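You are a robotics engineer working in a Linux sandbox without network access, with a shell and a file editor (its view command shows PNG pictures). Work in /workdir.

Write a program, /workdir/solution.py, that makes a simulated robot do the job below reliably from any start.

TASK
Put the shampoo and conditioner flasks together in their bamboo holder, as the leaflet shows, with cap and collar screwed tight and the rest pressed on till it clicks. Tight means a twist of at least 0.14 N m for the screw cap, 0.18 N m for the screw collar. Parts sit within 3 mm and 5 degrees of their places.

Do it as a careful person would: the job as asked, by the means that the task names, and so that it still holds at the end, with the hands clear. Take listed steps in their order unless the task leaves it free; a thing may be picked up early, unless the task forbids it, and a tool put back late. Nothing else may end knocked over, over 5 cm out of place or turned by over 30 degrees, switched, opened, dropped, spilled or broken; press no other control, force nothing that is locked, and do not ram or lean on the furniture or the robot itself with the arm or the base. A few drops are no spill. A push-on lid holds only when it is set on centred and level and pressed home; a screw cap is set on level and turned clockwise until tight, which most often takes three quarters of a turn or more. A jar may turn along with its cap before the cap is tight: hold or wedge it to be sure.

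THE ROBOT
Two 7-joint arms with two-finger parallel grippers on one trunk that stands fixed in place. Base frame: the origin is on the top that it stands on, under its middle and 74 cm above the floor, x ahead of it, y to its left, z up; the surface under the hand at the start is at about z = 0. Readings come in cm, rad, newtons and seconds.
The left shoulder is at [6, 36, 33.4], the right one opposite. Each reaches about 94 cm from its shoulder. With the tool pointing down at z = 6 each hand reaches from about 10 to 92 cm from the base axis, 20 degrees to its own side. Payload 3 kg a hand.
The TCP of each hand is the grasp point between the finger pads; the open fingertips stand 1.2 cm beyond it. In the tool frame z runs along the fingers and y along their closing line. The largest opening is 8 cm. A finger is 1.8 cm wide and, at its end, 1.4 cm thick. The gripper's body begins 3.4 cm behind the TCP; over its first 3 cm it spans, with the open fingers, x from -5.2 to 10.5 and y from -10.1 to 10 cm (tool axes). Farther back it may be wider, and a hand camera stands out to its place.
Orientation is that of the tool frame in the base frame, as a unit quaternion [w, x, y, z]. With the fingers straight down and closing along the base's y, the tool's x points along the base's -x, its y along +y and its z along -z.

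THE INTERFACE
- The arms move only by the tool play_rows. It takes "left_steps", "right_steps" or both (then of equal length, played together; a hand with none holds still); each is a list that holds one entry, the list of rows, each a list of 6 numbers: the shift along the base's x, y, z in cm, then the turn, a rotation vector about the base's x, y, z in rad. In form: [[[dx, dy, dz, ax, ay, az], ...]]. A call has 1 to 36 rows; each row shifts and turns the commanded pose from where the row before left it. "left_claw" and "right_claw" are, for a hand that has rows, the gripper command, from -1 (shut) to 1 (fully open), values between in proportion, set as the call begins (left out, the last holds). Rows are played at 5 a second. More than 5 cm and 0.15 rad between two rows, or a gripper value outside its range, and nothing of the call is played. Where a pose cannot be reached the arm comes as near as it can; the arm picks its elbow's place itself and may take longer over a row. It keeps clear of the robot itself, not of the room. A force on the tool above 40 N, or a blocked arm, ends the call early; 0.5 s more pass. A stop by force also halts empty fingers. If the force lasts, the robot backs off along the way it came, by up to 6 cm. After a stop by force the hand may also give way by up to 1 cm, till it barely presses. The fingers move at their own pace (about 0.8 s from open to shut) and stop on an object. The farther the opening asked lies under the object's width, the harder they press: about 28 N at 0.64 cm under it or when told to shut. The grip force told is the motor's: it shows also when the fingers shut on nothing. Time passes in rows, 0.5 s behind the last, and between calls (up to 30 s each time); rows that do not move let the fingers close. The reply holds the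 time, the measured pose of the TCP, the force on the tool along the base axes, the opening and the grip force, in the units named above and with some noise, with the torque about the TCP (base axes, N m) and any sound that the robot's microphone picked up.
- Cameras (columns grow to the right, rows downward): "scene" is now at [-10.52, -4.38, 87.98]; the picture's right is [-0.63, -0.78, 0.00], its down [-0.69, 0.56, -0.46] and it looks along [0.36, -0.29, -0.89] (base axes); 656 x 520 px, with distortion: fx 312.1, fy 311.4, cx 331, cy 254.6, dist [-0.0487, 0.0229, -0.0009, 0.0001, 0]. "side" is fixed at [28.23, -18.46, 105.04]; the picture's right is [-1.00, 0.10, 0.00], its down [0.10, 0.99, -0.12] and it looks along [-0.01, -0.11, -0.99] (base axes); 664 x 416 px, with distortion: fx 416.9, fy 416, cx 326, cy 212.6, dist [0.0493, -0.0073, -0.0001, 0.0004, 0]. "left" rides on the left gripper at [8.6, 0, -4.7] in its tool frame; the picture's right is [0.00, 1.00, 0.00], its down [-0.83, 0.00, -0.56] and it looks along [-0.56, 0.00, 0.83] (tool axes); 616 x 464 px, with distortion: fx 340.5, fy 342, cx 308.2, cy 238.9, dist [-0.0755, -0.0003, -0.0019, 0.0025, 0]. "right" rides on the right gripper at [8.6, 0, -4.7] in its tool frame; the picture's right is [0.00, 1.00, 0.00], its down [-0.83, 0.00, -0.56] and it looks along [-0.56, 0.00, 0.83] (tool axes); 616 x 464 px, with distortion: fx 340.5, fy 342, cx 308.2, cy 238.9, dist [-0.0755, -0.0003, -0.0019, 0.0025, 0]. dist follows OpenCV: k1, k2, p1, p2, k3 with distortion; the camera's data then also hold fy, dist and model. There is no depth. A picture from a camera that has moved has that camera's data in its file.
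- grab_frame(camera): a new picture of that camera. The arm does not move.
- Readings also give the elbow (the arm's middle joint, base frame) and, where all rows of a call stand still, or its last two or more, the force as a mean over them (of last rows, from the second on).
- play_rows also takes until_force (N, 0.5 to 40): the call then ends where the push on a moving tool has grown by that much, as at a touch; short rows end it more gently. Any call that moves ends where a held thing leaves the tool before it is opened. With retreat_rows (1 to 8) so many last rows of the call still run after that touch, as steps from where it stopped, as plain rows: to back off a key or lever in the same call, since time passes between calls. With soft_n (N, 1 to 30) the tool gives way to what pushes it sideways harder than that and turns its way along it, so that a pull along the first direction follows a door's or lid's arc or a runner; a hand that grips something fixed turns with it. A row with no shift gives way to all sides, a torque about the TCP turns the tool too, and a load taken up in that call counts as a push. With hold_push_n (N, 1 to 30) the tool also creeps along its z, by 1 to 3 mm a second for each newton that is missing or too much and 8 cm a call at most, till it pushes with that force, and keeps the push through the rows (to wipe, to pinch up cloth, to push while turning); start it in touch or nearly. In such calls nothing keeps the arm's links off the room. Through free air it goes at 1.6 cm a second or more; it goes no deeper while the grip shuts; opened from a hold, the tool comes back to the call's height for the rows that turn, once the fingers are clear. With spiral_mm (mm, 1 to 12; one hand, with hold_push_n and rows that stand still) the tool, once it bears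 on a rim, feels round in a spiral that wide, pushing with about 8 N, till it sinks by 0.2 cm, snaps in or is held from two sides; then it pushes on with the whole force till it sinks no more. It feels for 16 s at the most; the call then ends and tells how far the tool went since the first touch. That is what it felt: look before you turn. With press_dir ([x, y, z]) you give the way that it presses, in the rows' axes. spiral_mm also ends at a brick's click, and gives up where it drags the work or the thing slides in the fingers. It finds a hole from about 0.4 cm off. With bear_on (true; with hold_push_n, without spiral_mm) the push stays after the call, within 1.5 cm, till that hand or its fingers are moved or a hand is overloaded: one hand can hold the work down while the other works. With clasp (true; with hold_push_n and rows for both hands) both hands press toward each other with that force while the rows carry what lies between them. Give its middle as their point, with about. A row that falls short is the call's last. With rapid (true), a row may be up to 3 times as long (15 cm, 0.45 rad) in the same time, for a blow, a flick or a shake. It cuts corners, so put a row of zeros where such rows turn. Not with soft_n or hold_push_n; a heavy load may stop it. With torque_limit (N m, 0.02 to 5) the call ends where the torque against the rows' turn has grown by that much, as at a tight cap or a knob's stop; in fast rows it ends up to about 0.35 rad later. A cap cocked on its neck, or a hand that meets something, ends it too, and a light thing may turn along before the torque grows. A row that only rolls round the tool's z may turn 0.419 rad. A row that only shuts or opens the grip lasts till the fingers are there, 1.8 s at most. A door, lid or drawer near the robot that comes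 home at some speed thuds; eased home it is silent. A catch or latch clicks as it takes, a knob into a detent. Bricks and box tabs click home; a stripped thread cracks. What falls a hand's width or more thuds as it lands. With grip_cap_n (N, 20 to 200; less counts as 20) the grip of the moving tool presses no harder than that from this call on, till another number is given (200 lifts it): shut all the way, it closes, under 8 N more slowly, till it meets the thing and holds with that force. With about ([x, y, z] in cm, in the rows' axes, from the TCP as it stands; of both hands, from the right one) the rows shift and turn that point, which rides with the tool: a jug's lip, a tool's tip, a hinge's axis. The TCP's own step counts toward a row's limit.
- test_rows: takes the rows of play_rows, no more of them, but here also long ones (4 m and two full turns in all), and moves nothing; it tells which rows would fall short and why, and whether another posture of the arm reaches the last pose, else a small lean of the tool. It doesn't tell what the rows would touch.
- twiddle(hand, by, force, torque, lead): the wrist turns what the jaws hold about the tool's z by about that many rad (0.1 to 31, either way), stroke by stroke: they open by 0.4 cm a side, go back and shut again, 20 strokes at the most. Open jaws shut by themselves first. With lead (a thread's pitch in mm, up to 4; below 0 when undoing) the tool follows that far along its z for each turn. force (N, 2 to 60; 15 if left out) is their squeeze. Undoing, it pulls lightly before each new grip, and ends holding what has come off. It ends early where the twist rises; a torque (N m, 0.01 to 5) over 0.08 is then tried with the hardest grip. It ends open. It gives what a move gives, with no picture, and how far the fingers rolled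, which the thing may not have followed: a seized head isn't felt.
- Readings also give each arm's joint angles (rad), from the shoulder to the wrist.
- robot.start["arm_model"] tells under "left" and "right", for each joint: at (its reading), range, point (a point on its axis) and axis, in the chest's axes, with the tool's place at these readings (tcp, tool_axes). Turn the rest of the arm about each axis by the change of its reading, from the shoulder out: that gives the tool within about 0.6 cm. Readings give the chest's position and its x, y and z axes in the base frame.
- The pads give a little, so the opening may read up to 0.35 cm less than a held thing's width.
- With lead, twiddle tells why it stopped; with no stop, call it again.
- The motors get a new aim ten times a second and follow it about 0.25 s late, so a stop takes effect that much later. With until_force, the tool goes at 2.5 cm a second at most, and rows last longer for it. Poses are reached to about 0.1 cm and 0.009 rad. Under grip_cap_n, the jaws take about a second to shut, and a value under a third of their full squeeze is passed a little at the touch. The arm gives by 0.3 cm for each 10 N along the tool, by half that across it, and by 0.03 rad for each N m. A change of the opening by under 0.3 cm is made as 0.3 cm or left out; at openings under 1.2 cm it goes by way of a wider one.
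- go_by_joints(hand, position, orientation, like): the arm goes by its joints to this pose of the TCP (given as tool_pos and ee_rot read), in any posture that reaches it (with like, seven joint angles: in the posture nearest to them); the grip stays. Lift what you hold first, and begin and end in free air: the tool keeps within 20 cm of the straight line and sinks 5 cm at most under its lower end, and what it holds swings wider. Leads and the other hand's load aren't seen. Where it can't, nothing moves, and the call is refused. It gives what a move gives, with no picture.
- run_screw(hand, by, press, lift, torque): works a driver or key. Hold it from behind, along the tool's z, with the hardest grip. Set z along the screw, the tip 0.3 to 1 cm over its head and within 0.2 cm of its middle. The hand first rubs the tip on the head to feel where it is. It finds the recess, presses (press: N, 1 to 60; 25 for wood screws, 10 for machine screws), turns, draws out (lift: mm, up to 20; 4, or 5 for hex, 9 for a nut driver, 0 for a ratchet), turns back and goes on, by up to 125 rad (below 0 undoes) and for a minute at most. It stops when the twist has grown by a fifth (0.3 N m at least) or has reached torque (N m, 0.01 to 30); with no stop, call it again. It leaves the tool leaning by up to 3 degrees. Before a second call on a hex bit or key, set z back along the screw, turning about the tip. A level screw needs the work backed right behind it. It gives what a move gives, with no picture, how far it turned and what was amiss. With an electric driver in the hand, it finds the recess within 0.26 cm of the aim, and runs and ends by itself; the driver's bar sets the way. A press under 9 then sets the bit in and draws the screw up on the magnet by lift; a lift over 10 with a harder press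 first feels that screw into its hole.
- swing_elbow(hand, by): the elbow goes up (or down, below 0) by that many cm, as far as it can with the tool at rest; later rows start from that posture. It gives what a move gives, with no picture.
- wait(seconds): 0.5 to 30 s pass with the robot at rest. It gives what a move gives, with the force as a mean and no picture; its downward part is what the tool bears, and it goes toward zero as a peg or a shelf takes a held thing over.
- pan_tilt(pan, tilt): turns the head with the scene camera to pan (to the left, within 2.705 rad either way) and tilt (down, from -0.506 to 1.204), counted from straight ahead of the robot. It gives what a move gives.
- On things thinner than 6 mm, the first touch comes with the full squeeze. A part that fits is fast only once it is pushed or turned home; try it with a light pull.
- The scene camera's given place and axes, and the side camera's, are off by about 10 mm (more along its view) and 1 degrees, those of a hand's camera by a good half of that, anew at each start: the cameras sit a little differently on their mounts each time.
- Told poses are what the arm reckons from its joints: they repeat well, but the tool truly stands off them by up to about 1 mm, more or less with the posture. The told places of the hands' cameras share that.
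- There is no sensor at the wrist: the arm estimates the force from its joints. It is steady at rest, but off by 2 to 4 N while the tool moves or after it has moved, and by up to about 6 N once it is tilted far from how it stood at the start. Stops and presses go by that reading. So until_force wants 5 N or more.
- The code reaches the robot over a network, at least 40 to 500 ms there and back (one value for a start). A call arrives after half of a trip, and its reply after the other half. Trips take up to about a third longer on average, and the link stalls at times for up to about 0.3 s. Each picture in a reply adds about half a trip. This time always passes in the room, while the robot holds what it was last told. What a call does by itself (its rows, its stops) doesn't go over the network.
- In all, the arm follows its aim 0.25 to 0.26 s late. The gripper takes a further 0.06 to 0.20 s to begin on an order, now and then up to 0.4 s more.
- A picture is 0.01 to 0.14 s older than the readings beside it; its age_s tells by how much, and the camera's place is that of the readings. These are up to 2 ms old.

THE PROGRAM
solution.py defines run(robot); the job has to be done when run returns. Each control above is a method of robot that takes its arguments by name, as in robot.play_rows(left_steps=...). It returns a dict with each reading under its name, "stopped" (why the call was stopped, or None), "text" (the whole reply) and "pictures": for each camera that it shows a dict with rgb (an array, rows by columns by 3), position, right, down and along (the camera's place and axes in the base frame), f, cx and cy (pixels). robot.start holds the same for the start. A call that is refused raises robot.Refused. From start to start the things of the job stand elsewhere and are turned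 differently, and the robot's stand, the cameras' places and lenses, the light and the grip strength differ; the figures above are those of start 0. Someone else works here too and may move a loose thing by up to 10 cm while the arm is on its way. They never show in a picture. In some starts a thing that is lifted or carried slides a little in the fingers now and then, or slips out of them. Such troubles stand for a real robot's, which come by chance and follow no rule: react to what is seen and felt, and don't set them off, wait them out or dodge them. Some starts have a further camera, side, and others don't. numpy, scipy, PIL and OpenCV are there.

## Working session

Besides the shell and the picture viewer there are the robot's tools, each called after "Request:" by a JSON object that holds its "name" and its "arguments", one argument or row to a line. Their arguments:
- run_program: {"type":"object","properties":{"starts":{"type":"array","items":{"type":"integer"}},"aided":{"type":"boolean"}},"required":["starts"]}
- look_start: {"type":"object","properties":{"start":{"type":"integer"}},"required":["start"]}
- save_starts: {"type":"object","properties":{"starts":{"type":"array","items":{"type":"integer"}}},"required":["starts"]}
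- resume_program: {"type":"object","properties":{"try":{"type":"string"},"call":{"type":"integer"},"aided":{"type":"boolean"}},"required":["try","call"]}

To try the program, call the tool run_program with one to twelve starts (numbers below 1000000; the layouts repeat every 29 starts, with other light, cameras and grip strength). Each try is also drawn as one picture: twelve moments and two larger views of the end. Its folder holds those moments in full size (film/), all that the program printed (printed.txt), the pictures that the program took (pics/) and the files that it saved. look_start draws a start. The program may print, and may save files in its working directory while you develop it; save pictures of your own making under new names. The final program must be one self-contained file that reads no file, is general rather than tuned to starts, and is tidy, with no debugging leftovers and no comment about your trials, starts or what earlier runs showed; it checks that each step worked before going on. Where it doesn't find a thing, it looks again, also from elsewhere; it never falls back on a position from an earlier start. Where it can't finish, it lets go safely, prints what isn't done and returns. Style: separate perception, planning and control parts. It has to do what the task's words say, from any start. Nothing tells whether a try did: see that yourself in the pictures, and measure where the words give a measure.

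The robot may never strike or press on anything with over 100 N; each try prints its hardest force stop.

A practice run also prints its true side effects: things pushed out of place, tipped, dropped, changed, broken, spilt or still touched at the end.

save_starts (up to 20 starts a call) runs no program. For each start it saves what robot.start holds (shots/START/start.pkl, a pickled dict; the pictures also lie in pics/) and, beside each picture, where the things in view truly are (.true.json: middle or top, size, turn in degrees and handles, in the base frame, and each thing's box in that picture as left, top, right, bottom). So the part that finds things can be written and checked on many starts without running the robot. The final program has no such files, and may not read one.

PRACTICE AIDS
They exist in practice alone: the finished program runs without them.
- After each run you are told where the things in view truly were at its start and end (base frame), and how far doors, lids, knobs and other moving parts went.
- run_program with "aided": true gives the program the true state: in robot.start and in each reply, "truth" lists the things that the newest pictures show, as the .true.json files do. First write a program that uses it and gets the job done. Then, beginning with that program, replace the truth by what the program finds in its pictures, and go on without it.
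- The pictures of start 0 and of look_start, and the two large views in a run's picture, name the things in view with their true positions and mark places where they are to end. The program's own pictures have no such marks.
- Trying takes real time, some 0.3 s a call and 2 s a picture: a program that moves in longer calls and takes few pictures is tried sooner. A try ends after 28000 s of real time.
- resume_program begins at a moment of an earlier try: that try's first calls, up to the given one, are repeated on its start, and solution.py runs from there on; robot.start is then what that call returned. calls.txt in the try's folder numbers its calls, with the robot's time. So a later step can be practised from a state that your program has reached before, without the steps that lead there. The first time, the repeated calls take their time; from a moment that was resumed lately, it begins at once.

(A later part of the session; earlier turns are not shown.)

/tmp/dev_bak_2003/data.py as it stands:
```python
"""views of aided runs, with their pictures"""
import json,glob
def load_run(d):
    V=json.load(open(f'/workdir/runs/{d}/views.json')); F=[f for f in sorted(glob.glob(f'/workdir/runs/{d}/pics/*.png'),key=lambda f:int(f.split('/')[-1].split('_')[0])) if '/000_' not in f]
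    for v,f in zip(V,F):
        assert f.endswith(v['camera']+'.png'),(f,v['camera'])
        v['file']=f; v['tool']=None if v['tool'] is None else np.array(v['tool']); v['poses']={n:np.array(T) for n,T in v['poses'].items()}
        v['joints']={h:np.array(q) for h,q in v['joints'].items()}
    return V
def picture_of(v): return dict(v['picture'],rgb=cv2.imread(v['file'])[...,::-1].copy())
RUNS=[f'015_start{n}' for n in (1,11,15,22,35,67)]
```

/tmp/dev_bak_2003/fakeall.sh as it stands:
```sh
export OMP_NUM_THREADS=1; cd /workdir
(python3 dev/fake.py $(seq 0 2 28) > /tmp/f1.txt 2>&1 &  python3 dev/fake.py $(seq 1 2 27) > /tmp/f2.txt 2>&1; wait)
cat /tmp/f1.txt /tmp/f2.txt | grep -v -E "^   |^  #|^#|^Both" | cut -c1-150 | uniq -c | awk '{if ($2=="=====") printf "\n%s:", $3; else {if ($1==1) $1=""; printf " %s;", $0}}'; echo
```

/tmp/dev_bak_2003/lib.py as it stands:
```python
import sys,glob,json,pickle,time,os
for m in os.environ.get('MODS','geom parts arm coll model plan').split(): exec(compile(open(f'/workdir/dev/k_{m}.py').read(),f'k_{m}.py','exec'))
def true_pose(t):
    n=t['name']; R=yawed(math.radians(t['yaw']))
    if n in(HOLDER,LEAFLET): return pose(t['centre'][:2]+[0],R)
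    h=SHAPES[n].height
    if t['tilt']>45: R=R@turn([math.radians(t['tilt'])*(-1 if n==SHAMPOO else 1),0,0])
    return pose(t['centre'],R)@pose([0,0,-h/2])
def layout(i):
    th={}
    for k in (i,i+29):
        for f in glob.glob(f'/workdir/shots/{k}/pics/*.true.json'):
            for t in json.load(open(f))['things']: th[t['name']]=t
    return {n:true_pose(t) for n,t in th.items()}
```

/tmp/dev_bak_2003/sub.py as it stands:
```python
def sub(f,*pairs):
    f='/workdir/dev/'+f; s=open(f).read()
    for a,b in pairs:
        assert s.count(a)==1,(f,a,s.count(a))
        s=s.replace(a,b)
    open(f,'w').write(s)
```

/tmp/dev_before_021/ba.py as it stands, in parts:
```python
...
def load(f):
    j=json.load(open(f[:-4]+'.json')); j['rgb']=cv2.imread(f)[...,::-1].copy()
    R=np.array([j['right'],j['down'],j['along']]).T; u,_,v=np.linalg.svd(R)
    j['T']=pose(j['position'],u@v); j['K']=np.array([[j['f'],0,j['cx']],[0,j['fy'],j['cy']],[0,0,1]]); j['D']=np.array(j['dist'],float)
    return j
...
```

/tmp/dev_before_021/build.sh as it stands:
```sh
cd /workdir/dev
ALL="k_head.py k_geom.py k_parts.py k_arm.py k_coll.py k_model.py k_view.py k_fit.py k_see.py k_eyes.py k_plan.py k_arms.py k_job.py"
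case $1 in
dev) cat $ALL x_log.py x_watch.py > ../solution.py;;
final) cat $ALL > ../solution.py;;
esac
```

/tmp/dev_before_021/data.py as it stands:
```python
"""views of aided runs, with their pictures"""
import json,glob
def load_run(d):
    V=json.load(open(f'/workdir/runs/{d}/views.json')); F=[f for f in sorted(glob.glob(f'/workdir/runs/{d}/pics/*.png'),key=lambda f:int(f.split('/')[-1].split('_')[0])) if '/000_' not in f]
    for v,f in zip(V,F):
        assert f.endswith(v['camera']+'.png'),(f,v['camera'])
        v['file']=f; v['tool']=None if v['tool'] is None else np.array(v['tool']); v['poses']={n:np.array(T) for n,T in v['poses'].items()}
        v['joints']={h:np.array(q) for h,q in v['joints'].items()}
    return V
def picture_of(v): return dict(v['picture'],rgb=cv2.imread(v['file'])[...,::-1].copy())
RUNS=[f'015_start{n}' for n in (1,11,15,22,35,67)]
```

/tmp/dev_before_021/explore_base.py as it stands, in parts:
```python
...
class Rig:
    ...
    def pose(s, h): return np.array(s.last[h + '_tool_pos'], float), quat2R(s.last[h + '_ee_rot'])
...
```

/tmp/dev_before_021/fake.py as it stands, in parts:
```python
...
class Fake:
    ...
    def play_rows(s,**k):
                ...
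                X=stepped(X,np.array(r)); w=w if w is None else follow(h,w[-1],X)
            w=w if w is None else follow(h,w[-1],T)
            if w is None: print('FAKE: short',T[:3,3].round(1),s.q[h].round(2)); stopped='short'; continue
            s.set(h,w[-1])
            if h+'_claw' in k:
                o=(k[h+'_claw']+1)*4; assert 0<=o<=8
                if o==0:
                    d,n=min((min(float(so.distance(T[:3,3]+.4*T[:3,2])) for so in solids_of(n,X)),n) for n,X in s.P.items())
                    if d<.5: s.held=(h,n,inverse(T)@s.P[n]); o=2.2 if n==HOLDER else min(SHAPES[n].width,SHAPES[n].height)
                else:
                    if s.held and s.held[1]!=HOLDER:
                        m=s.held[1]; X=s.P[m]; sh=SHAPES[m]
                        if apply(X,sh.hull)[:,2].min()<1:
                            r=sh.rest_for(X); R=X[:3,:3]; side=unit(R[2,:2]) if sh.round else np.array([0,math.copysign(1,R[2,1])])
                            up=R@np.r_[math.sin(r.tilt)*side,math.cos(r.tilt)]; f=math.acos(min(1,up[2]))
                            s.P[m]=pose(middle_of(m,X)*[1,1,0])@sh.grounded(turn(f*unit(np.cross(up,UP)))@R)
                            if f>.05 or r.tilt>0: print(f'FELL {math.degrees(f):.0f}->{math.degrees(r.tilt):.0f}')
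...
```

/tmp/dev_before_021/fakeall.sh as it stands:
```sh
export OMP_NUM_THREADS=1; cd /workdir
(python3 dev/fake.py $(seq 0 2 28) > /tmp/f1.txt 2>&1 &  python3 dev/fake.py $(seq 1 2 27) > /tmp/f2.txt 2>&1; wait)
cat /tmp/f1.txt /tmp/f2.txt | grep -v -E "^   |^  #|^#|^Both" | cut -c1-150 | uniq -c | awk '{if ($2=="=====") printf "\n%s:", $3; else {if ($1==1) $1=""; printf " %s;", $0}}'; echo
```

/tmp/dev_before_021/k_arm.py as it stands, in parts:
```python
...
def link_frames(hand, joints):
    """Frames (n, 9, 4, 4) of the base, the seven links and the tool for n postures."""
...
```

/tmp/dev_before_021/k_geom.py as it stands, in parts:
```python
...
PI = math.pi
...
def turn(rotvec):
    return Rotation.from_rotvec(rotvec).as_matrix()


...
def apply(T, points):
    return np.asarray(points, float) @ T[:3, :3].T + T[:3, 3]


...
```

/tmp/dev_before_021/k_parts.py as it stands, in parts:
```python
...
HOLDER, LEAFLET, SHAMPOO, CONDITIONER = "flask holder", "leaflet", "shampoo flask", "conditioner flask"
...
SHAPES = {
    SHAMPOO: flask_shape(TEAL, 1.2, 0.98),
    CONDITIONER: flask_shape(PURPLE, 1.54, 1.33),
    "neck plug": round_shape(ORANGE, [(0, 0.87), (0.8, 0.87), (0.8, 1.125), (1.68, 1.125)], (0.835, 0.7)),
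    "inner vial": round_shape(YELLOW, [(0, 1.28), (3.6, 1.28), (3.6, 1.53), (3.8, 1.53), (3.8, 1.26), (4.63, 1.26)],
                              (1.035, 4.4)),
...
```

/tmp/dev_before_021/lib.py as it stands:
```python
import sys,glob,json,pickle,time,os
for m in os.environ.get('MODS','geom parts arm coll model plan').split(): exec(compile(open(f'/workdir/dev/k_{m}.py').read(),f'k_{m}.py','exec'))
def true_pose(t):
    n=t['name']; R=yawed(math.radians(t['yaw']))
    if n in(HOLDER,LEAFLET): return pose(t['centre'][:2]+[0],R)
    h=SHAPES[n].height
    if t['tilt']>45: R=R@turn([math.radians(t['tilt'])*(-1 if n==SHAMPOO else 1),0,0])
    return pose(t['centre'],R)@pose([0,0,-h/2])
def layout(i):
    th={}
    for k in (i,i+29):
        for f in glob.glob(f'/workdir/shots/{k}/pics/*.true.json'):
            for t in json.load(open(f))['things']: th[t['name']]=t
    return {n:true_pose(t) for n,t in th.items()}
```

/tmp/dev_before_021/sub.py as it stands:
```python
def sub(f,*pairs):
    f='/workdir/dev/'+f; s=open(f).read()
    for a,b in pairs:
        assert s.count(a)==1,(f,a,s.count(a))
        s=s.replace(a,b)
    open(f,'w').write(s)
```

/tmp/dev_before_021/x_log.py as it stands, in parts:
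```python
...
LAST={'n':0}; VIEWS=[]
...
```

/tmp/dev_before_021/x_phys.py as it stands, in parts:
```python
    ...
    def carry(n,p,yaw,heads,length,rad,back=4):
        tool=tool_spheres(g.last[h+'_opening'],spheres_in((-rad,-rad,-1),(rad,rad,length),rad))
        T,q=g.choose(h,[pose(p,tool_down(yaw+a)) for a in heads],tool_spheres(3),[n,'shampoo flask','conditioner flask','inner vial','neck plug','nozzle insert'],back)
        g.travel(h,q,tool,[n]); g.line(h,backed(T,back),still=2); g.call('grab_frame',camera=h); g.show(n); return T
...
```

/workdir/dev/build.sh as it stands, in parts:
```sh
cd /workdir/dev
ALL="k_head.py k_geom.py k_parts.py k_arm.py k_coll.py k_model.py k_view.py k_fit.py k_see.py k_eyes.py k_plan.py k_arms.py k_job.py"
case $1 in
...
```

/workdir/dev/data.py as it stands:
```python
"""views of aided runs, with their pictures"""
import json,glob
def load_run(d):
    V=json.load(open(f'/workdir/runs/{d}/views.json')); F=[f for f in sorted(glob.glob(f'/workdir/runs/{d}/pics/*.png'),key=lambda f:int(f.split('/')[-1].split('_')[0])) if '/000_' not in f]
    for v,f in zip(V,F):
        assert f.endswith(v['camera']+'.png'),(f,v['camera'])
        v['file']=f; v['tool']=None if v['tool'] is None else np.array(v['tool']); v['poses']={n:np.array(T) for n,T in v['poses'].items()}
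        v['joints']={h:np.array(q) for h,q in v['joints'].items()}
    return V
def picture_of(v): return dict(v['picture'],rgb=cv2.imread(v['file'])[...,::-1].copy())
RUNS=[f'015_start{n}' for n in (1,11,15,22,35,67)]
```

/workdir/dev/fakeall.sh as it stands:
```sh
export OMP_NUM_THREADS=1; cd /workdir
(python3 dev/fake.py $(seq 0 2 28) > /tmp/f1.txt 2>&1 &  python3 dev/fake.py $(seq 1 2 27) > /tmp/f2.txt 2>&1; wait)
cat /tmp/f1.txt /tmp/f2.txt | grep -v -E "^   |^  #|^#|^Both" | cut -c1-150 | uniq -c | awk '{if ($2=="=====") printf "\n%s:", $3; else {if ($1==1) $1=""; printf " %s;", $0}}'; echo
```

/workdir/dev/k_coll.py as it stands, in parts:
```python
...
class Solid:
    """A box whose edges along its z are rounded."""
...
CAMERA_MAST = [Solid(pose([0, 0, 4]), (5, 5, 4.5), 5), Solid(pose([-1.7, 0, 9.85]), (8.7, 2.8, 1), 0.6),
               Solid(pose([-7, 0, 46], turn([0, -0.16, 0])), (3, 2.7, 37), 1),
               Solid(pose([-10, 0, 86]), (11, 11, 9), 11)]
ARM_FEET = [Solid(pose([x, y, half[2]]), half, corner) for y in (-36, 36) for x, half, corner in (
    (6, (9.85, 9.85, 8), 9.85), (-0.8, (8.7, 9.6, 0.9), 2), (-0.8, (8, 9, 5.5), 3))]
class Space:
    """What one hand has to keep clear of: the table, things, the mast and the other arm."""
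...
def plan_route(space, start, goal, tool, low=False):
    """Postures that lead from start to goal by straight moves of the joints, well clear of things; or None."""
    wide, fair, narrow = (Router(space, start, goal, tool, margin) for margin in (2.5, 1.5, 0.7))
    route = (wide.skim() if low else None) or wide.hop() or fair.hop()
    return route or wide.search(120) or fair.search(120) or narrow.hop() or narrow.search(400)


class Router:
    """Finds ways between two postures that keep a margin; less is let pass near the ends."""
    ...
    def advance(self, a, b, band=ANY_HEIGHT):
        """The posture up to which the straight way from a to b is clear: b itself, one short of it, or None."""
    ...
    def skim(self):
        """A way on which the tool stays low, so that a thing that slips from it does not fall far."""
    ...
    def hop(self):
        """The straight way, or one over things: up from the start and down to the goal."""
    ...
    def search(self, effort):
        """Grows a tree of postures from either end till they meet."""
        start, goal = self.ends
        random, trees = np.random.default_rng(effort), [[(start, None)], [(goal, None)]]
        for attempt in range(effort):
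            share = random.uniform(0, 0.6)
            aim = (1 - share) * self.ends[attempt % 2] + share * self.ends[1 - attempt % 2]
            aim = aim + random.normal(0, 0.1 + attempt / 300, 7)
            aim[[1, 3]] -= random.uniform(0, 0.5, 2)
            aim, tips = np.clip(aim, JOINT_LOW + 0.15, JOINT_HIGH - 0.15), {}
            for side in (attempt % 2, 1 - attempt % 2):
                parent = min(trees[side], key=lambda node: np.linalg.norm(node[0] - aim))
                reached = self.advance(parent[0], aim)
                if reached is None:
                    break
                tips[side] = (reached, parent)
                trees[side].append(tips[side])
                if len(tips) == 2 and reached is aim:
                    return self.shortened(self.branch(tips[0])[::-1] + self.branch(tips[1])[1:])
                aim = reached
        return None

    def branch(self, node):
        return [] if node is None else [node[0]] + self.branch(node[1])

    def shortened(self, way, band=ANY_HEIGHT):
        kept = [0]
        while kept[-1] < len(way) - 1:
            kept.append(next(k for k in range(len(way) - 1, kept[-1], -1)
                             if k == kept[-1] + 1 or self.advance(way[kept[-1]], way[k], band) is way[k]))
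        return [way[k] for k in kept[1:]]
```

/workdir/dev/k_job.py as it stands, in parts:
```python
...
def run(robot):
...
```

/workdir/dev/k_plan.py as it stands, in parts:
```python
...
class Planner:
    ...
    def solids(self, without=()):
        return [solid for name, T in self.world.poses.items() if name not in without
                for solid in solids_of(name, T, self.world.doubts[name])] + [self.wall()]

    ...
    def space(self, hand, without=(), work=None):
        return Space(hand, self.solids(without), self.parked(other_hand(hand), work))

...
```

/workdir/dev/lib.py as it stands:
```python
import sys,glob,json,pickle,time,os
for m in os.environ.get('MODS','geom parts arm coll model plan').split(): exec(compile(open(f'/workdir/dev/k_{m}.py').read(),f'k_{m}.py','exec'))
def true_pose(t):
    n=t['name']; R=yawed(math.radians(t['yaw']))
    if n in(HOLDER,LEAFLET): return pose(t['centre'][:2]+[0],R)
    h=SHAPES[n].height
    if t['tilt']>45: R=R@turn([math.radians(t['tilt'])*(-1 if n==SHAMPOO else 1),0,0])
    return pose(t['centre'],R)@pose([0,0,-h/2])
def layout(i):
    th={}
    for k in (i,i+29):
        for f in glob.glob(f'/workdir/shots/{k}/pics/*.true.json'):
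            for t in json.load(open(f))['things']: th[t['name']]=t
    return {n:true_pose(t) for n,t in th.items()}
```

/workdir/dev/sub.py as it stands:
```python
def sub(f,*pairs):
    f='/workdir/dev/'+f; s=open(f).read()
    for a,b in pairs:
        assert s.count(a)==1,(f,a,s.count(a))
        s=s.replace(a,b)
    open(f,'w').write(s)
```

```bash
cd /workdir/dev && sed -n 1,24p fake.py | cut -c1-220; sed -n 47,120p fake.py | cut -c1-220
```

```text
"""Kinematic stand-in for the robot: catches planning errors before a real try."""
import sys,json,pickle,glob,os
os.system('true')
D='/workdir/dev/'
exec(''.join(open(D+f+'.py').read() for f in 'k_geom k_parts k_arm k_coll k_model k_plan x_eyes k_arms k_job x_log'.split()))
src=open(D+'lib.py').read(); exec(src[src.index('def true_pose'):])
class Fake:
    offline=True
    class Refused(Exception): pass
    def __init__(s,n):
        s.start=pickle.load(open(f'/workdir/shots/{n}/start.pkl','rb')); s.s=dict(s.start); s.s['text']=''; s.P=layout(n); s.held=None; s.on={}
        if os.environ.get('TUMBLE'):
            rg=np.random.default_rng(n+int(os.environ['TUMBLE']))
            for k in rg.permutation(10)[:3]:
                m=STEPS[k].name; sh=SHAPES[m]; r=sh.rests[1+rg.integers(len(sh.rests)-1)] if k>1 else sh.rests[1]
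                for _ in range(50):
                    T=pose(middle_of(m,s.P[m])*[1,1,0],yawed(rg.uniform(0,7)))@r.pose; pts=apply(T,sh.hull)
                    if min(so.distance(pts).min() for so in [x for o,X in s.P.items() if o!=m for x in solids_of(o,X)]+CAMERA_MAST+ARM_FEET)>.3: s.P[m]=T; print('TUMBLED',m,round(math.degrees(r.tilt))); break
        s.q={h:np.array(s.s[h+'_joint angles']) for h in HANDS}; s.scene=s.start['pictures']['scene']
        for h in HANDS: s.set(h,s.q[h])
    def set(s,h,q):
        s.q[h]=np.array(q); T=tool_at(h,q); s.s[h+'_joint angles']=list(q); s.s[h+'_tool_pos']=T[:3,3].round(2).tolist(); s.s[h+'_ee_rot']=np.roll(Rotation.from_matrix(T[:3,:3]).as_quat(),1).tolist()
        if s.held and s.held[0]==h: s.P[s.held[1]]=T@s.held[2]
    def out(s,dt,**k): s.s['t']=round(s.s['t']+dt,1); return dict(s.s,**k)
                else:
                    if s.held and s.held[1]!=HOLDER:
                        m=s.held[1]; X=s.P[m]; sh=SHAPES[m]
                        if apply(X,sh.hull)[:,2].min()<1:
                            r=sh.rest_for(X); R=X[:3,:3]; side=unit(R[2,:2]) if sh.round else np.array([0,math.copysign(1,R[2,1])])
                            up=R@np.r_[math.sin(r.tilt)*side,math.cos(r.tilt)]; f=math.acos(min(1,up[2]))
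                            s.P[m]=pose(middle_of(m,X)*[1,1,0])@sh.grounded(turn(f*unit(np.cross(up,UP)))@R)
                            if f>.05 or r.tilt>0: print(f'FELL {math.degrees(f):.0f}->{math.degrees(r.tilt):.0f}')
                    s.held=None
                s.s[h+'_opening']=o
        return s.out(.8+.2*len(rows),text=text,stopped=stopped)
    def twiddle(s,**k): return s.out(25,stopped='the twist at the wrist rose to the torque asked for')
    def grab_frame(s,camera):
        p=s.scene
        if camera!='scene':
            C=tool_at(camera,s.q[camera])@pose(CAMERA_PLACE,np.c_[[0,1,0],unit([-.83,0,-.56]),CAMERA_SIGHT]); p=dict(position=C[:3,3],right=C[:3,0],down=C[:3,1],along=C[:3,2])
        C=pose(p['position'],np.c_[p['right'],p['down'],p['along']]); tr=[]; s.s['t']+=.5
        for n,T in s.P.items():
            m=middle_of(n,T); x=apply(inverse(C),m)
            if x[2]>0 and abs(x[0]/x[2])<1 and abs(x[1]/x[2])<.8: tr.append(dict(name=n,T=T,centre=m,tilt=round(math.degrees(tilt_of(T))),yaw=0,foot_top_z=0))
        return dict(pictures={camera:p},truth=tr,text='')
if __name__=='__main__':
    for a in sys.argv[1:]: print('=====',a); LAST['n']=0; run(Fake(int(a)))
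```

```bash
cd /workdir/dev && python3 - <<'E'
from sub import sub
sub('fake.py',("o=2.2 if n==HOLDER else min(SHAPES[n].width,SHAPES[n].height)","o=2.2 if n==HOLDER else float(np.ptp(apply(s.P[n],SHAPES[n].hull)@T[:3,1])); s.zs=[T[:3,3]]\n                    if s.held and getattr(s,'pinch',0)==1: o=.2"),
("        if s.held and s.held[0]==h: s.P[s.held[1]]=T@s.held[2]","        if s.held and s.held[0]==h:\n            s.P[s.held[1]]=T@s.held[2]; s.zs.append(T[:3,3])\n            if os.environ.get('PINCH') and s.held[1]=='tall flask top' and len(s.zs)==5 and not getattr(s,'pinch',0): s.pinch=1; s.s[h+'_opening']=.2; s.held=(h,s.held[1],pose([0,-1,5.5],turn([PI*0,0,0]))@pose([0,0,0],turn([PI,0,0]))@pose([0,0,6.4],turn([PI,0,0]))@pose([0,0,0]))"),
("                    s.held=None\n","                    if s.held: z=np.array(s.zs); open('/tmp/carry.txt','a').write(f'{z[-1,2]} {z[:,2].max()} {np.linalg.norm(z[0,:2]-z[-1,:2])}\\n'); s.pinch=2*getattr(s,'pinch',0)\n                    s.held=None\n"))
E
cd /workdir; rm -f /tmp/carry.txt; PINCH=1 python3 dev/fake.py 0 | grep -v "^   " | tail -22 | cut -c1-170
```

```text
#351 t=600.8 carry_out tall flask top right cost 21.0 lean 27 at [27.3  8.8  4.1] spot [26.   7.2  2.1]
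  #357 play_rows right {'until_force': 14.0} t=611.4 p=[27.31, 8.76, 4.1] F=[0.0, 0.0, 0.0] o=8.0  ['']
#362 t=616.5 put_down 
  #369 play_rows right {'until_force': 6.0} t=629.4 p=[26.01, 4.79, 3.14] F=[0.0, 0.0, 0.0] o=6.780045107043575 force ['']
FELL 8->90
#372 t=631.8 carry_out tall flask top right cost 12.6 lean 25 at [26.   3.   2.1] spot None
  #378 play_rows right {'until_force': 14.0} t=642.4 p=[26.01, 3.01, 2.07] F=[0.0, 0.0, 0.0] o=8.0  ['']
#383 t=647.7 fit tall flask top
  #397 play_rows right {'until_force': 7.0} t=681.1 p=[33.79, -25.38, 16.26] F=[0.0, 0.0, 0.0] o=6.780107285215777 force ['']
  #398 play_rows right {'hold_push_n': 16.0} t=682.9 p=[33.79, -25.38, 16.26] F=[0.0, 0.0, 0.0] o=6.780107285215777  ['']
  #399 play_rows right {'hold_push_n': 30.0} t=684.7 p=[33.79, -25.38, 16.26] F=[0.0, 0.0, 0.0] o=6.780107285215777  ['heard: snap']
#401 t=687.1 confirm tall flask top
#402 t=687.1 carry_out short flask top left cost 5.4 lean 48 at [11.6  1.3  1.7] spot None
  #411 play_rows left {'until_force': 14.0} t=706.6 p=[11.59, 1.3, 1.68] F=[0.0, 0.0, 0.0] o=5.54  ['']
#416 t=711.7 fit short flask top
  #424 play_rows left {'until_force': 7.0} t=730.8 p=[26.44, -18.02, 17.8] F=[0.0, 0.0, 0.0] o=4.040176557413627 force ['']
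  #425 play_rows left {'hold_push_n': 16.0} t=732.6 p=[26.44, -18.02, 17.8] F=[0.0, 0.0, 0.0] o=4.040176557413627  ['']
  #426 play_rows left {'hold_push_n': 30.0} t=734.4 p=[26.44, -18.02, 17.8] F=[0.0, 0.0, 0.0] o=4.040176557413627  ['heard: snap']
#428 t=736.8 confirm short flask top
#429 t=736.8 withdraw 
Both flasks are put together in their holder.
cpu 35 robot time 741.9 views 0 calls 431 MB 98
```

```bash
cd /workdir; PINCH=1 python3 dev/fake.py 0 | grep -v "^   " | grep -A14 "carry_out tall" | head -24 | cut -c1-150; rm -f /tmp/carry.txt; cp /tmp/f1.txt /tmp/f1_old.txt; cp /tmp/f2.txt /tmp/f2_old.txt; (bash dev/fakeall.sh > /tmp/fall.txt 2>&1 &) ; sleep 500; cat /tmp/fall.txt
```

```text
#322 t=549.2 carry_out tall flask top right cost 20.3 lean 42 at [ 29.8 -42.2   2.7] spot [24.4  2.8  2.1]
  #331 play_rows right {'until_force': 14.0} t=565.9 p=[29.79, -42.2, 2.71] F=[0.0, 0.0, 0.0] o=8.0  ['']
#336 t=571.0 put_down 
  #345 play_rows right {'until_force': 7.0} t=594.4 p=[25.92, 7.96, 2.49] F=[0.0, 0.0, 0.0] o=0.2 force ['']
FELL 0->180
tall flask top: the tall flask top slipped in the fingers
#349 t=599.2 look_at 
#351 t=600.8 carry_out tall flask top right cost 21.0 lean 27 at [27.3  8.8  4.1] spot [26.   7.2  2.1]
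  #357 play_rows right {'until_force': 14.0} t=611.4 p=[27.31, 8.76, 4.1] F=[0.0, 0.0, 0.0] o=8.0  ['']
#362 t=616.5 put_down 
  #369 play_rows right {'until_force': 6.0} t=629.4 p=[26.01, 4.79, 3.14] F=[0.0, 0.0, 0.0] o=6.780045107043575 force ['']
FELL 8->90
#372 t=631.8 carry_out tall flask top right cost 12.6 lean 25 at [26.   3.   2.1] spot None
  #378 play_rows right {'until_force': 14.0} t=642.4 p=[26.01, 3.01, 2.07] F=[0.0, 0.0, 0.0] o=8.0  ['']
#383 t=647.7 fit tall flask top
  #397 play_rows right {'until_force': 7.0} t=681.1 p=[33.79, -25.38, 16.26] F=[0.0, 0.0, 0.0] o=6.780107285215777 force ['']
  #398 play_rows right {'hold_push_n': 16.0} t=682.9 p=[33.79, -25.38, 16.26] F=[0.0, 0.0, 0.0] o=6.780107285215777  ['']
  #399 play_rows right {'hold_push_n': 30.0} t=684.7 p=[33.79, -25.38, 16.26] F=[0.0, 0.0, 0.0] o=6.780107285215777  ['heard: snap']
#401 t=687.1 confirm tall flask top
#402 t=687.1 carry_out short flask top left cost 5.4 lean 48 at [11.6  1.3  1.7] spot None
  #411 play_rows left {'until_force': 14.0} t=706.6 p=[11.59, 1.3, 1.68] F=[0.0, 0.0, 0.0] o=5.54  ['']
#416 t=711.7 fit short flask top
  #424 play_rows left {'until_force': 7.0} t=730.8 p=[26.44, -18.02, 17.8] F=[0.0, 0.0, 0.0] o=4.040176557413627 force ['']
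  #425 play_rows left {'hold_push_n': 16.0} t=732.6 p=[26.44, -18.02, 17.8] F=[0.0, 0.0, 0.0] o=4.040176557413627  ['']

0:  FELL 9->0;       2 FELL 0->90;  cpu 36 robot time 755.7 views 0 calls 445 MB 97;
2:  FELL 3->0;  cpu 28 robot time 647.4 views 0 calls 357 MB 100;
4:  FELL 0->90;  FELL 6->0;  cpu 30 robot time 663.1 views 0 calls 375 MB 100;
6:  FELL 0->90;  FELL 9->0;  FELL 0->90;  cpu 32 robot time 681.5 views 0 calls 391 MB 100;
8:  FELL 0->90;  FELL 6->0;  cpu 36 robot time 679.1 views 0 calls 400 MB 100;
10:       4 shampoo flask: no clear route for the left arm;  Stopped: there is no place to put the screw cap down.;  FELL 27->0;  Not done: shampoo flask, conditioner flask, neck plug, inner vial, screw cap, nozzle insert, screw collar, oval compartment, tall flask top, short fla;  cpu 12 robot time 71.6 views 0 calls 38 MB 100;
12:  FELL 0->90;  FELL 10->0;  FELL 0->90;  cpu 29 robot time 659.2 views 0 calls 385 MB 100;
14:  FELL 0->90;  FELL 10->0;  cpu 20 robot time 558.1 views 0 calls 312 MB 100;
16:  FELL 9->0;  cpu 21 robot time 584.0 views 0 calls 325 MB 100;
18:       2 FELL 0->90;  cpu 31 robot time 626.9 views 0 calls 356 MB 101;
20:  FELL 10->0;  FELL 0->90;  FELL 6->0;  short flask top: no clear route for the right arm;  cpu 34 robot time 659.0 views 0 calls 374 MB 101;
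22:  FELL 10->0;  FELL 7->0;  cpu 23 robot time 651.6 views 0 calls 358 MB 101;
24:  FELL 3->0;  FELL 8->0;  cpu 27 robot time 697.7 views 0 calls 389 MB 101;
26:       2 FELL 0->90;  cpu 26 robot time 603.9 views 0 calls 349 MB 101;
28:  FELL 6->0;  cpu 56 robot time 680.0 views 0 calls 387 MB 101;
1:  FELL 0->90;  cpu 23 robot time 617.5 views 0 calls 350 MB 97;
3:  FELL 0->90;  cpu 30 robot time 661.5 views 0 calls 382 MB 100;
5:       2 FELL 0->90;  cpu 25 robot time 671.6 views 0 calls 385 MB 100;
7:  FELL 0->90;  FELL 10->0;  cpu 32 robot time 679.1 views 0 calls 391 MB 100;
9:  FELL 0->90;  cpu 48 robot time 754.6 views 0 calls 437 MB 100;
11:  FELL 0->90;  FELL 5->0;  cpu 58 robot time 733.5 views 0 calls 420 MB 101;
13:  FELL 0->90;  cpu 28 robot time 591.8 views 0 calls 337 MB 101;
15:  FELL 5->90;  FELL 6->0;  cpu 46 robot time 734.8 views 0 calls 427 MB 101;
17:  FELL 3->0;  FELL 0->90;  FELL 6->0;  cpu 36 robot time 718.5 views 0 calls 411 MB 101;
19:  FELL 0->90;  FELL 3->0;  cpu 25 robot time 553.8 views 0 calls 320 MB 101;
21:  FELL 9->0;  FELL 0->90;  FELL 6->0;  cpu 35 robot time 686.9 views 0 calls 389 MB 101;
23:       2 FELL 3->0;  cpu 25 robot time 696.3 views 0 calls 399 MB 101;
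25:       2 FELL 0->90;  cpu 30 robot time 639.0 views 0 calls 369 MB 101;
27:  cpu 30 robot time 684.8 views 0 calls 393 MB 101;
```

```bash
cd /workdir; awk '/===== 10/{f=1} /===== 12/{f=0} f' /tmp/f1.txt | grep -v "^   \|look_at" | cut -c1-170; awk '/===== 10/{f=1} /===== 12/{f=0} f' /tmp/f1_old.txt | grep -v "^   \|look_at" | cut -c1-170 | head -12;  grep -B4 -A3 "short flask top: no clear" /tmp/f1.txt | cut -c1-170; python3 -c "
import numpy as np; a=np.loadtxt('/tmp/carry.txt')
for m in (a[:,0]<11,a[:,0]>=11): print(m.sum(),np.percentile(a[m][:,1:],[25,50,75,90,100],axis=0).T.round(0))"
```

```text
===== 10
#0 t=0.0 survey 
#7 t=11.3 calibrate 
#15 t=26.3 carry_out screw cap left cost 16.9 lean 27 at [  3.2 -22.7   1.8] spot [20. 12.  0.]
  #22 play_rows left {'until_force': 14.0} t=39.6 p=[3.16, -22.7, 1.76] F=[0.0, 0.0, 0.0] o=4.4399999999999995  ['']
#27 t=44.7 put_down 
shampoo flask: no clear route for the left arm
#27 t=44.7 put_down 
shampoo flask: no clear route for the left arm
#27 t=44.7 put_down 
shampoo flask: no clear route for the left arm
#27 t=44.7 put_down 
shampoo flask: no clear route for the left arm
#27 t=44.7 put_down 
Stopped: there is no place to put the screw cap down.
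#27 t=44.7 withdraw 
#27 t=44.7 put_down 
  #35 play_rows left {'until_force': 7.0} t=66.5 p=[32.0, -3.99, 2.5] F=[0.0, 0.0, 0.0] o=2.940110886001573 force ['']
FELL 27->0
Not done: shampoo flask, conditioner flask, neck plug, inner vial, screw cap, nozzle insert, screw collar, oval compartment, tall flask top, short flask top
cpu 12 robot time 71.6 views 0 calls 38 MB 100
===== 10
#0 t=0.0 survey 
#6 t=10.1 calibrate 
#14 t=25.1 carry_out screw cap left cost 10.8 lean 27 at [  3.2 -22.7   1.8] spot [20. 12.  0.]
  #21 play_rows left {'until_force': 14.0} t=38.4 p=[3.16, -22.7, 1.76] F=[0.0, 0.0, 0.0] o=4.4399999999999995  ['']
#25 t=42.3 put_down 
shampoo flask: no clear route for the left arm
#25 t=42.3 put_down 
  #46 play_rows left {'until_force': 6.0} t=84.9 p=[25.48, 17.7, 1.69] F=[0.0, 0.0, 0.0] o=2.27 force ['']
#49 t=87.3 carry_out shampoo flask left cost 1.1 lean 20 at [23.6  0.1 12.3] spot None
  #56 play_rows left {'until_force': 14.0} t=100.2 p=[23.59, 0.11, 12.29] F=[0.0, 0.0, 0.0] o=5.7  ['']
#60 t=104.3 fit shampoo flask
  #308 play_rows right {'hold_push_n': 30.0} t=546.7 p=[34.25, 17.36, 16.24] F=[0.0, 0.0, 0.0] o=4.161107847555667  ['heard: snap']
#310 t=549.1 confirm tall flask top
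   on seat tall flask top [-0.01  0.   -0.71] 0 0 0
#311 t=549.1 carry_out short flask top right cost 15.3 lean 15 at [22.3 37.6  1.7] spot [24.  2.  0.]
short flask top: no clear route for the right arm
#313 t=552.5 carry_out short flask top left cost 15.5 lean 48 at [22.5 37.7  1.7] spot [24.  2.  0.]
  #323 play_rows left {'until_force': 14.0} t=572.9 p=[22.53, 37.67, 1.69] F=[0.0, 0.0, 0.0] o=8.0  ['']
#328 t=578.2 put_down 
120 [[ 8. 11. 21. 28. 67.]
 [ 9. 24. 35. 42. 57.]]
285 [[ 21.  22.  25.  33. 113.]
 [ 15.  21.  27.  32.  58.]]
```

```bash
cd /workdir/dev && cat > t_route.py <<'E'
"""Collects the route problems of the kinematic stand-in, for tuning the router offline."""
exec(open('/workdir/dev/fake.py').read().split("if __name__")[0])
P=[]; _pr=plan_route
def plan_route(space,start,goal,tool,**k):
    P.append((a,space.hand,[(s.T,s.half+[s.corner,s.corner,0],s.corner) for s in space.solids[:-len(CAMERA_MAST+ARM_FEET)]],space.other,start,goal,tool,k)); return _pr(space,start,goal,tool,**k)
import io
for a in sys.argv[2:]:
    LAST['n']=0
    with contextlib.redirect_stdout(io.StringIO()): run(Fake(int(a)))
pickle.dump(P,open(sys.argv[1],'wb'))
E
export OMP_NUM_THREADS=1; (python3 t_route.py /tmp/r1.pkl $(seq 0 2 28) & python3 t_route.py /tmp/r2.pkl $(seq 1 2 27); wait); ls -la /tmp/r?.pkl
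```

```text
-rw-r--r-- 1 agent agent 5768320 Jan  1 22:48 /tmp/r1.pkl
-rw-r--r-- 1 agent agent 5794053 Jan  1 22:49 /tmp/r2.pkl
```

```bash
cd /workdir/dev && cat > t_route2.py <<'E'
exec(open('/workdir/dev/vis.py').read())
import time,collections
P=pickle.load(open('/tmp/r1.pkl','rb'))+pickle.load(open('/tmp/r2.pkl','rb')); c=collections.Counter()
def problem(p):
    a,h,S,other,start,goal,tool,k=p; sp=Space(h,[Solid(*s) for s in S]); sp.other=other; return sp,start,goal,tool
if __name__=='__main__':
  for i,p in enumerate(P):
    sp,start,goal,tool=problem(p); low=p[7].get('low')
    R=[Router(sp,start,goal,tool,m) for m in(2.5,1.5,.7)]; t=time.process_time()
    for how,f in (('skim',lambda:low and R[0].skim()),('hop',R[0].hop),('hop2',R[1].hop),('rrt',lambda:R[0].search(120)),('rrt2',lambda:R[1].search(120)),('hop3',R[2].hop),('rrt3',lambda:R[2].search(400)),('none',lambda:[goal])):
        r=f()
        if r: break
    c[bool(low),how]+=1; w=[start]+r; z=np.concatenate([link_frames(sp.hand,np.linspace(a,b,20))[:,8,2,3] for a,b in zip(w,w[1:])])
    if (low and z.max()>max(z[0],z[-1])+14) or how in('none','rrt3'): print(i,p[0],p[1][0],'L' if low else '-',how,len(r),np.round([z[0],z.max(),z[-1]]),start.round(1),(goal-start).round(1),round(time.process_time()-t,1))
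  print(sorted(c.items()))
E
python3 t_route2.py
```

```text
34 0 l L hop 3 [ 7. 22.  6.] [ 0.7  1.1  0.8  1.4 -0.6  1.1 -1.8] [-0.2 -0.3 -0.4  0.4  0.4 -0.2 -0.4] 0.1
56 0 r L hop 3 [ 7. 27.  7.] [-0.   0.2 -0.1  2.7 -0.2  1.  -0.1] [ 1.1  0.2  0.2 -0.4 -0.5  0.1 -0.2] 0.1
120 2 l L hop 3 [ 8. 23.  7.] [-0.7  0.2 -0.1  2.6  0.6  0.7 -2.7] [ 1.2  0.2  0.3 -0.2 -0.   0.5  3. ] 0.2
158 4 r L rrt 2 [17. 64. 19.] [1.  0.4 0.1 1.9 0.1 1.2 0.4] [ 0.   0.7 -0.1 -1.2 -0.3 -0.2 -3.3] 0.2
165 4 l L hop 3 [ 7. 27.  7.] [0.7 0.3 0.2 2.6 0.1 1.1 0.1] [ 0.5  0.5 -0.1 -0.8 -0.7  0.2 -0.6] 0.1
248 6 r L hop 3 [ 7. 27.  7.] [-0.4  0.2 -0.4  2.7  0.2  1.  -0. ] [ 1.1  0.1  0.6 -0.2 -1.1 -0.1 -0.3] 0.1
271 8 r L hop 3 [ 7. 23.  6.] [1.3 0.4 0.1 2.4 0.6 0.7 0.6] [-0.6  0.4 -0.  -0.7 -0.1  0.2  0.3] 0.1
328 10 l L none 1 [7. 8. 6.] [ 1.   0.6  0.5  2.1 -1.8  0.2  1.6] [-0.9 -0.5  0.3  0.8  2.8  0.3 -4.3] 2.0
329 10 l L none 1 [7. 7. 6.] [ 1.   0.6  0.5  2.1 -1.8  0.2  1.6] [-0.4 -0.5 -0.2  0.8  2.9  0.3 -4.3] 2.1
330 10 l L none 1 [7. 8. 6.] [ 1.   0.6  0.5  2.1 -1.8  0.2  1.6] [-0.9 -0.5  0.3  0.8  2.8  0.3 -4.3] 2.1
331 10 l L none 1 [7. 7. 6.] [ 1.   0.6  0.5  2.1 -1.8  0.2  1.6] [-0.4 -0.5 -0.2  0.8  2.9  0.3 -4.3] 2.1
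409 14 l L rrt 2 [ 7. 44. 21.] [ 0.5  0.4  0.8  2.5 -0.8  0.4 -1.4] [ 0.3 -0.1 -0.5 -0.5  0.6  0.4 -0. ] 0.1
468 16 l L rrt 3 [ 8. 67.  7.] [ 1.3  1.1  0.   1.   0.5  0.9 -1.4] [-0.3 -0.8  0.3  1.3 -0.3 -0.  -1.2] 0.2
513 18 r L hop 3 [17. 37. 19.] [ 1.2  0.   0.   2.5 -0.2  1.  -0.4] [-0.2  1.   0.2 -1.5 -0.1 -0.1 -2.3] 0.1
543 18 l L hop 3 [ 7. 27.  7.] [-0.3  0.2 -0.2  2.6  0.7  1.   0.2] [ 1.1  0.   0.3 -0.  -1.6 -0.1 -0.6] 0.1
549 18 l L rrt 3 [ 7. 42. 25.] [ 1.5  0.2 -0.2  2.7  2.3  0.2 -2.5] [-0.6  0.2 -0.5 -0.6 -2.7  1.6  2. ] 0.2
589 20 l L hop 3 [ 7. 24.  8.] [-0.2  0.5 -0.1  2.1  0.2  1.3  0.1] [ 0.4 -0.1  0.8  0.3  0.1 -0.4 -2.7] 0.2
603 20 r - none 1 [25. 86. 10.] [ 0.7  0.3  0.4  2.  -0.1  0.9 -3.1] [-2.8 -1.7 -2.7 -1.4 -0.5  0.6  0.9] 2.0
608 20 l L hop 3 [ 6. 27.  6.] [-0.5  0.2  0.2  2.8  0.1  1.   0.1] [ 1.3  0.4  0.1 -0.7 -0.3  0.3  0.1] 0.1
650 22 r L rrt2 3 [ 7. 55. 21.] [ 0.4  1.   1.2  2.2 -1.3  1.  -1.6] [ 0.2 -0.4 -0.7 -0.7  0.9  0.1  0. ] 1.1
652 22 r L hop 3 [ 7. 39. 22.] [ 0.5  0.6  0.9  2.4 -0.9  0.6 -1.6] [ 0.3  0.  -0.6 -0.9  0.7  0.5  0. ] 0.1
657 22 l L rrt 3 [ 7. 29.  8.] [ 0.2  0.1 -0.4  2.8 -1.2  0.7 -0.3] [-0.4  0.6  1.5 -0.3  1.2 -0.2 -1.6] 0.4
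704 24 l L rrt3 3 [  7. 113.  21.] [-0.2 -1.2  1.9  2.1  1.4  1.2 -0.2] [ 1.   1.6 -1.4 -0.3 -1.6 -0.2 -0.1] 1.3
788 26 l L rrt 4 [ 8. 42.  8.] [ 1.2  1.  -0.   1.4 -0.1  0.3  0.3] [ 0.1 -0.8 -0.2  1.4 -1.9  0.7 -0.4] 0.5
835 28 r L rrt 2 [ 7. 43. 21.] [ 0.7  0.3  0.6  2.6 -0.5  0.3 -2.5] [-0.  -0.5 -0.6  0.   0.6  0.4  0.5] 0.2
843 28 l L rrt2 2 [ 7. 49. 22.] [ 1.2  0.7  0.1  1.8 -0.1  0.7 -1.5] [-0.2 -0.5 -0.   0.3  0.1  0.2  0.1] 0.6
868 1 l L rrt 3 [ 9. 32.  8.] [ 1.4  0.5  0.2  2.1  2.   0.1 -2.3] [-0.3  0.2 -0.3 -0.5 -1.9  1.3 -0.9] 0.2
911 1 l L rrt 4 [ 7. 50. 23.] [ 1.2  0.4  0.   2.4 -0.   0.4  1.4] [-0.1  0.2  0.2 -0.9 -0.1  0.7 -1.9] 0.4
950 3 l L hop 3 [ 7. 22.  6.] [ 0.   0.3 -0.   2.5  0.1  0.9  0.1] [ 0.7  0.   0.3 -0.   0.1 -0.   0.2] 0.1
961 3 r L rrt 2 [ 7. 49. 22.] [ 1.4  1.2 -0.4  1.1 -0.1  0.2 -2.5] [-0.7 -0.7  0.6  0.6  1.   0.8  0.5] 0.2
996 5 l L hop2 3 [ 6. 22.  6.] [1.4 0.5 0.2 2.2 1.9 0.4 0.6] [-0.2  0.  -0.1 -0.1 -1.7  0.8 -0.5] 0.2
998 5 l L rrt 2 [ 7. 47. 21.] [ 0.7  0.2  0.6  2.7 -0.5  0.3 -1.2] [ 0.2  0.1 -0.3 -0.8  0.3  0.6 -0. ] 0.2
1063 7 r L hop 3 [ 7. 22.  6.] [-0.2  0.3 -0.1  2.5 -0.   0.9 -0.1] [ 0.8 -0.   0.5  0.1 -0.1 -0.1  0.2] 0.1
1120 9 l L rrt 4 [17. 46. 19.] [ 0.9  1.2  0.6  0.8 -0.4  0.9 -0.5] [ 0.2 -0.9 -0.6  1.3  0.1 -0.6  1.2] 0.4
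1122 9 l L rrt 2 [ 7. 98. 21.] [ 1.2  1.  -0.   1.2  0.   1.   1.5] [-0.2 -0.3  0.1  0.2 -0.1  0.1 -0.4] 0.3
1135 9 r L hop 3 [ 7. 22.  6.] [-0.2  0.3 -0.   2.5  0.3  0.8  0.3] [ 0.8  0.1  0.2 -0.2 -0.5  0.1 -0.2] 0.1
1155 9 l L rrt 2 [ 7. 43. 22.] [ 1.4  0.3  0.   2.5 -1.1  0.5 -0.8] [-1.1  0.6  0.8 -1.   1.9  0.4 -1.2] 0.3
1158 9 l L hop 3 [ 8. 28.  8.] [ 1.2  1.1  0.1  1.1  0.5  1.1 -1.9] [-0.2 -0.5 -0.   1.1  0.4  0.3  2.3] 0.2
1250 13 r L rrt 2 [ 7. 32.  6.] [ 1.2  0.7  0.2  1.8 -0.2  0.7 -1.1] [-0.3  0.  -0.1 -0.   0.1 -0.   0.5] 0.1
1275 13 r L rrt 3 [ 7. 37. 22.] [ 1.1  0.4  0.1  2.4 -0.1  0.4 -0. ] [-0.1 -0.1  0.1 -0.4  0.   0.5 -0.1] 0.5
1302 15 l L rrt 3 [ 7. 47.  6.] [ 0.9  1.2  0.7  1.1 -0.3  1.1 -1.6] [ 0.4 -0.5 -0.9  0.7  2.7 -1.6  0.2] 0.1
1308 15 l L rrt3 2 [ 7. 11.  6.] [ 1.2  0.6  0.1  1.9 -0.1  0.6 -0.8] [-0.6 -0.5  0.4  1.  -0.5 -0.4 -0. ] 2.0
1391 17 r L hop 3 [ 6. 22.  6.] [-0.1  0.2 -0.2  2.7  0.   1.  -0.1] [ 1.1  0.2  0.3 -0.4 -0.4  0.1 -0.1] 0.1
1401 17 r L hop 3 [ 7. 43. 22.] [ 1.1  0.3 -1.1  2.8  1.   0.3  0.8] [-0.5 -0.7  0.8 -0.  -1.2  0.4 -0.2] 0.2
1423 17 l L skim 3 [ 6. 21.  6.] [1.4 0.5 0.1 2.1 2.3 0.3 0.5] [-0.5 -0.2  0.1  0.4 -1.1  0.4 -0. ] 0.1
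1440 19 l L rrt 2 [ 7. 45. 21.] [ 0.5  0.3  0.8  2.6 -0.7  0.4 -2.5] [ 0.2 -0.  -0.4 -0.6  0.5  0.5  0.3] 0.2
1468 19 l L rrt 3 [ 7. 43.  6.] [ 1.2  0.6  0.1  1.9 -0.1  0.6 -1.6] [-0.2 -0.3  0.1  0.7 -0.1 -0.3 -0.1] 0.1
1485 21 r L rrt 3 [ 7. 54.  6.] [ 1.2  1.2  0.1  1.   0.2  0.8 -0.8] [-0.7 -0.8  0.6  1.7 -0.1 -0.5 -1.2] 0.2
1487 21 r L rrt 2 [ 7. 51. 21.] [ 0.7  0.2  0.6  2.7 -0.5  0.3 -1.2] [ 0.3  0.4 -0.4 -1.3  0.3  0.8 -0. ] 0.2
1505 21 r L hop 3 [ 7. 25.  6.] [1.2 1.2 0.  0.9 0.3 1.  1.7] [-0.4 -0.9  0.2  1.6  0.  -0.5 -1. ] 0.1
1523 21 l L rrt 2 [ 7. 37. 23.] [-0.1  0.2  0.1  2.7  2.   0.1  0.8] [ 0.2 -0.5 -0.   0.  -1.7  0.9 -0.1] 0.1
1542 23 r L hop 3 [17. 34. 19.] [ 0.   0.3 -0.   2.1 -0.2  1.5 -0.2] [ 1.3 -0.6 -0.   0.7 -0.7 -0.4 -0.4] 0.1
1547 23 l L rrt 3 [ 7. 36. 21.] [ 0.5  0.5  0.8  2.4 -0.7  0.5 -2. ] [ 0.2 -0.1 -0.4 -0.5  0.6  0.4  0.2] 0.3
1574 23 r L rrt 2 [ 7. 31.  8.] [-0.2  0.2 -0.3  2.7  0.2  1.1 -0. ] [-0.   0.4  1.3 -0.2  0.1 -0.5 -2.2] 0.7
1582 23 l L rrt 3 [ 7. 41.  6.] [ 1.2  0.8  0.1  1.6  0.5  0.9 -2. ] [-0.3 -0.6 -0.1  1.  -0.3 -0.1 -0.9] 0.2
1595 25 l L rrt 2 [17. 36. 19.] [-0.2  0.6  1.6  2.6 -0.8  0.8  0.4] [ 0.8 -0.  -0.9 -0.7  0.4  0.1 -1.2] 0.1
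1688 27 r L rrt 4 [ 7. 33.  6.] [ 0.7  0.7  0.7  2.2 -0.9  0.3  0. ] [-0.3 -0.1 -0.3 -0.   0.6 -0.1 -0.5] 0.2
[((False, 'hop'), 1276), ((False, 'hop2'), 20), ((False, 'none'), 1), ((False, 'rrt'), 15), ((False, 'rrt2'), 1), ((True, 'hop'), 60), ((True, 'hop2'), 24), ((True, 'none'), 4), ((True, 'rrt'), 32), ((True, 'rrt2'), 2), ((True, 'rrt3'), 2), ((True, 'skim'), 282)]
```

```bash
cd /workdir/dev && python3 - <<'E'
from sub import sub
sub('k_coll.py',
('''            share = random.uniform(0, 0.6)
            aim = (1 - share) * self.ends[attempt % 2] + share * self.ends[1 - attempt % 2]
            aim = aim + random.normal(0, 0.1 + attempt / 300, 7)
''','''            own, share = trees[attempt % 2], random.uniform(0, 0.6)
            aim = (1 - share) * self.ends[attempt % 2] + share * self.ends[1 - attempt % 2]
            aim = (own[random.integers(len(own))][0] if attempt % 3 == 2 else aim) + random.normal(0, 0.1 + attempt / 300, 7)
'''),
('return self.shortened(self.branch(tips[0])[::-1] + self.branch(tips[1])[1:])','return self.tightened(self.branch(tips[0])[::-1] + self.branch(tips[1])[1:])'),
('''    def shortened(self''','''    def tightened(self, way):
        """Cuts the corners of a way as far as it stays clear."""
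        for shares in ((0.8, 0.5, 0.25), (0.5, 0.25), (0.5, 0.25)):
            way, cut = [way[0], *self.shortened(way)], [way[0]]
            for corner, after in zip(way[1:], way[2:]):
                chords = ((corner + share * (cut[-1] - corner), corner + share * (after - corner)) for share in shares)
                cut += next((chord for chord in chords if self.advance(*chord) is chord[1]), [corner])
            way = cut + way[-1:]
        return self.shortened(way)

    def shortened(self'''))
E
python3 t_route2.py | grep -v " hop\| skim" | cut -c1-40,118-
```

```text
158 4 r L rrt 5 [17. 36. 19.] [1.  0.4 0
328 10 l L rrt3 4 [ 7. 18.  6.] [ 1.   0
329 10 l L rrt3 2 [ 7. 20.  6.] [ 1.   0
330 10 l L rrt3 4 [ 7. 18.  6.] [ 1.   0
331 10 l L rrt3 2 [ 7. 20.  6.] [ 1.   0
468 16 l L rrt 5 [ 8. 24.  7.] [ 1.3  1.
603 20 r - rrt3 8 [ 25. 104.  10.] [ 0.7
704 24 l L rrt 5 [  7. 109.  21.] [-0.2 
788 26 l L rrt2 6 [ 8. 25.  8.] [ 1.2  1
911 1 l L rrt 7 [ 7. 38. 23.] [ 1.2  0.4
1120 9 l L rrt 6 [17. 34. 19.] [ 0.9  1.
1308 15 l L rrt3 3 [ 7. 11.  6.] [ 1.2  
1485 21 r L rrt 3 [ 7. 22.  6.] [ 1.2  1
1574 23 r L rrt 4 [ 7. 29.  8.] [-0.2  0
1582 23 l L rrt 6 [ 7. 26.  6.] [ 1.2  0
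1688 27 r L rrt 5 [ 7. 21.  6.] [ 0.7  0
[((False, 'hop'), 1276), ((False, 'hop2'ue, 'hop2'), 24), ((True, 'rrt'), 33), ((True, 'rrt2'), 2), ((True, 'rrt3'), 5), ((True, 'skim'), 282)]
```

```bash
cd /workdir/dev && python3 - <<'E'
from sub import sub
sub('k_coll.py',
('''    route = (wide.skim() if low else None) or wide.hop() or fair.hop()
    return route or wide.search(120) or fair.search(120) or narrow.hop() or narrow.search(400)
''','''    route = (wide.skim() if low else None) or wide.hop() or fair.hop() or wide.search(120) or fair.search(120)
    return route or narrow.hop() or narrow.search(400) or narrow.search(600)
'''))
E
cd /workdir; bash dev/build.sh dev; (python3 dev/fake.py 10 24 > /tmp/f1.txt & python3 dev/fake.py 20 15 > /tmp/f2.txt; wait); cat /tmp/f1.txt /tmp/f2.txt | grep -v -E "^   |^  #|^#"
```

```text
===== 10
FELL 10->0
FELL 7->0
Both flasks are put together in their holder.
cpu 37 robot time 741.5 views 0 calls 435 MB 97
===== 24
FELL 3->0
FELL 8->0
Both flasks are put together in their holder.
cpu 30 robot time 682.5 views 0 calls 386 MB 100
===== 20
FELL 10->0
FELL 0->90
FELL 6->0
Both flasks are put together in their holder.
cpu 36 robot time 710.4 views 0 calls 397 MB 97
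===== 15
FELL 5->90
FELL 6->0
Both flasks are put together in their holder.
cpu 53 robot time 732.4 views 0 calls 432 MB 99
```

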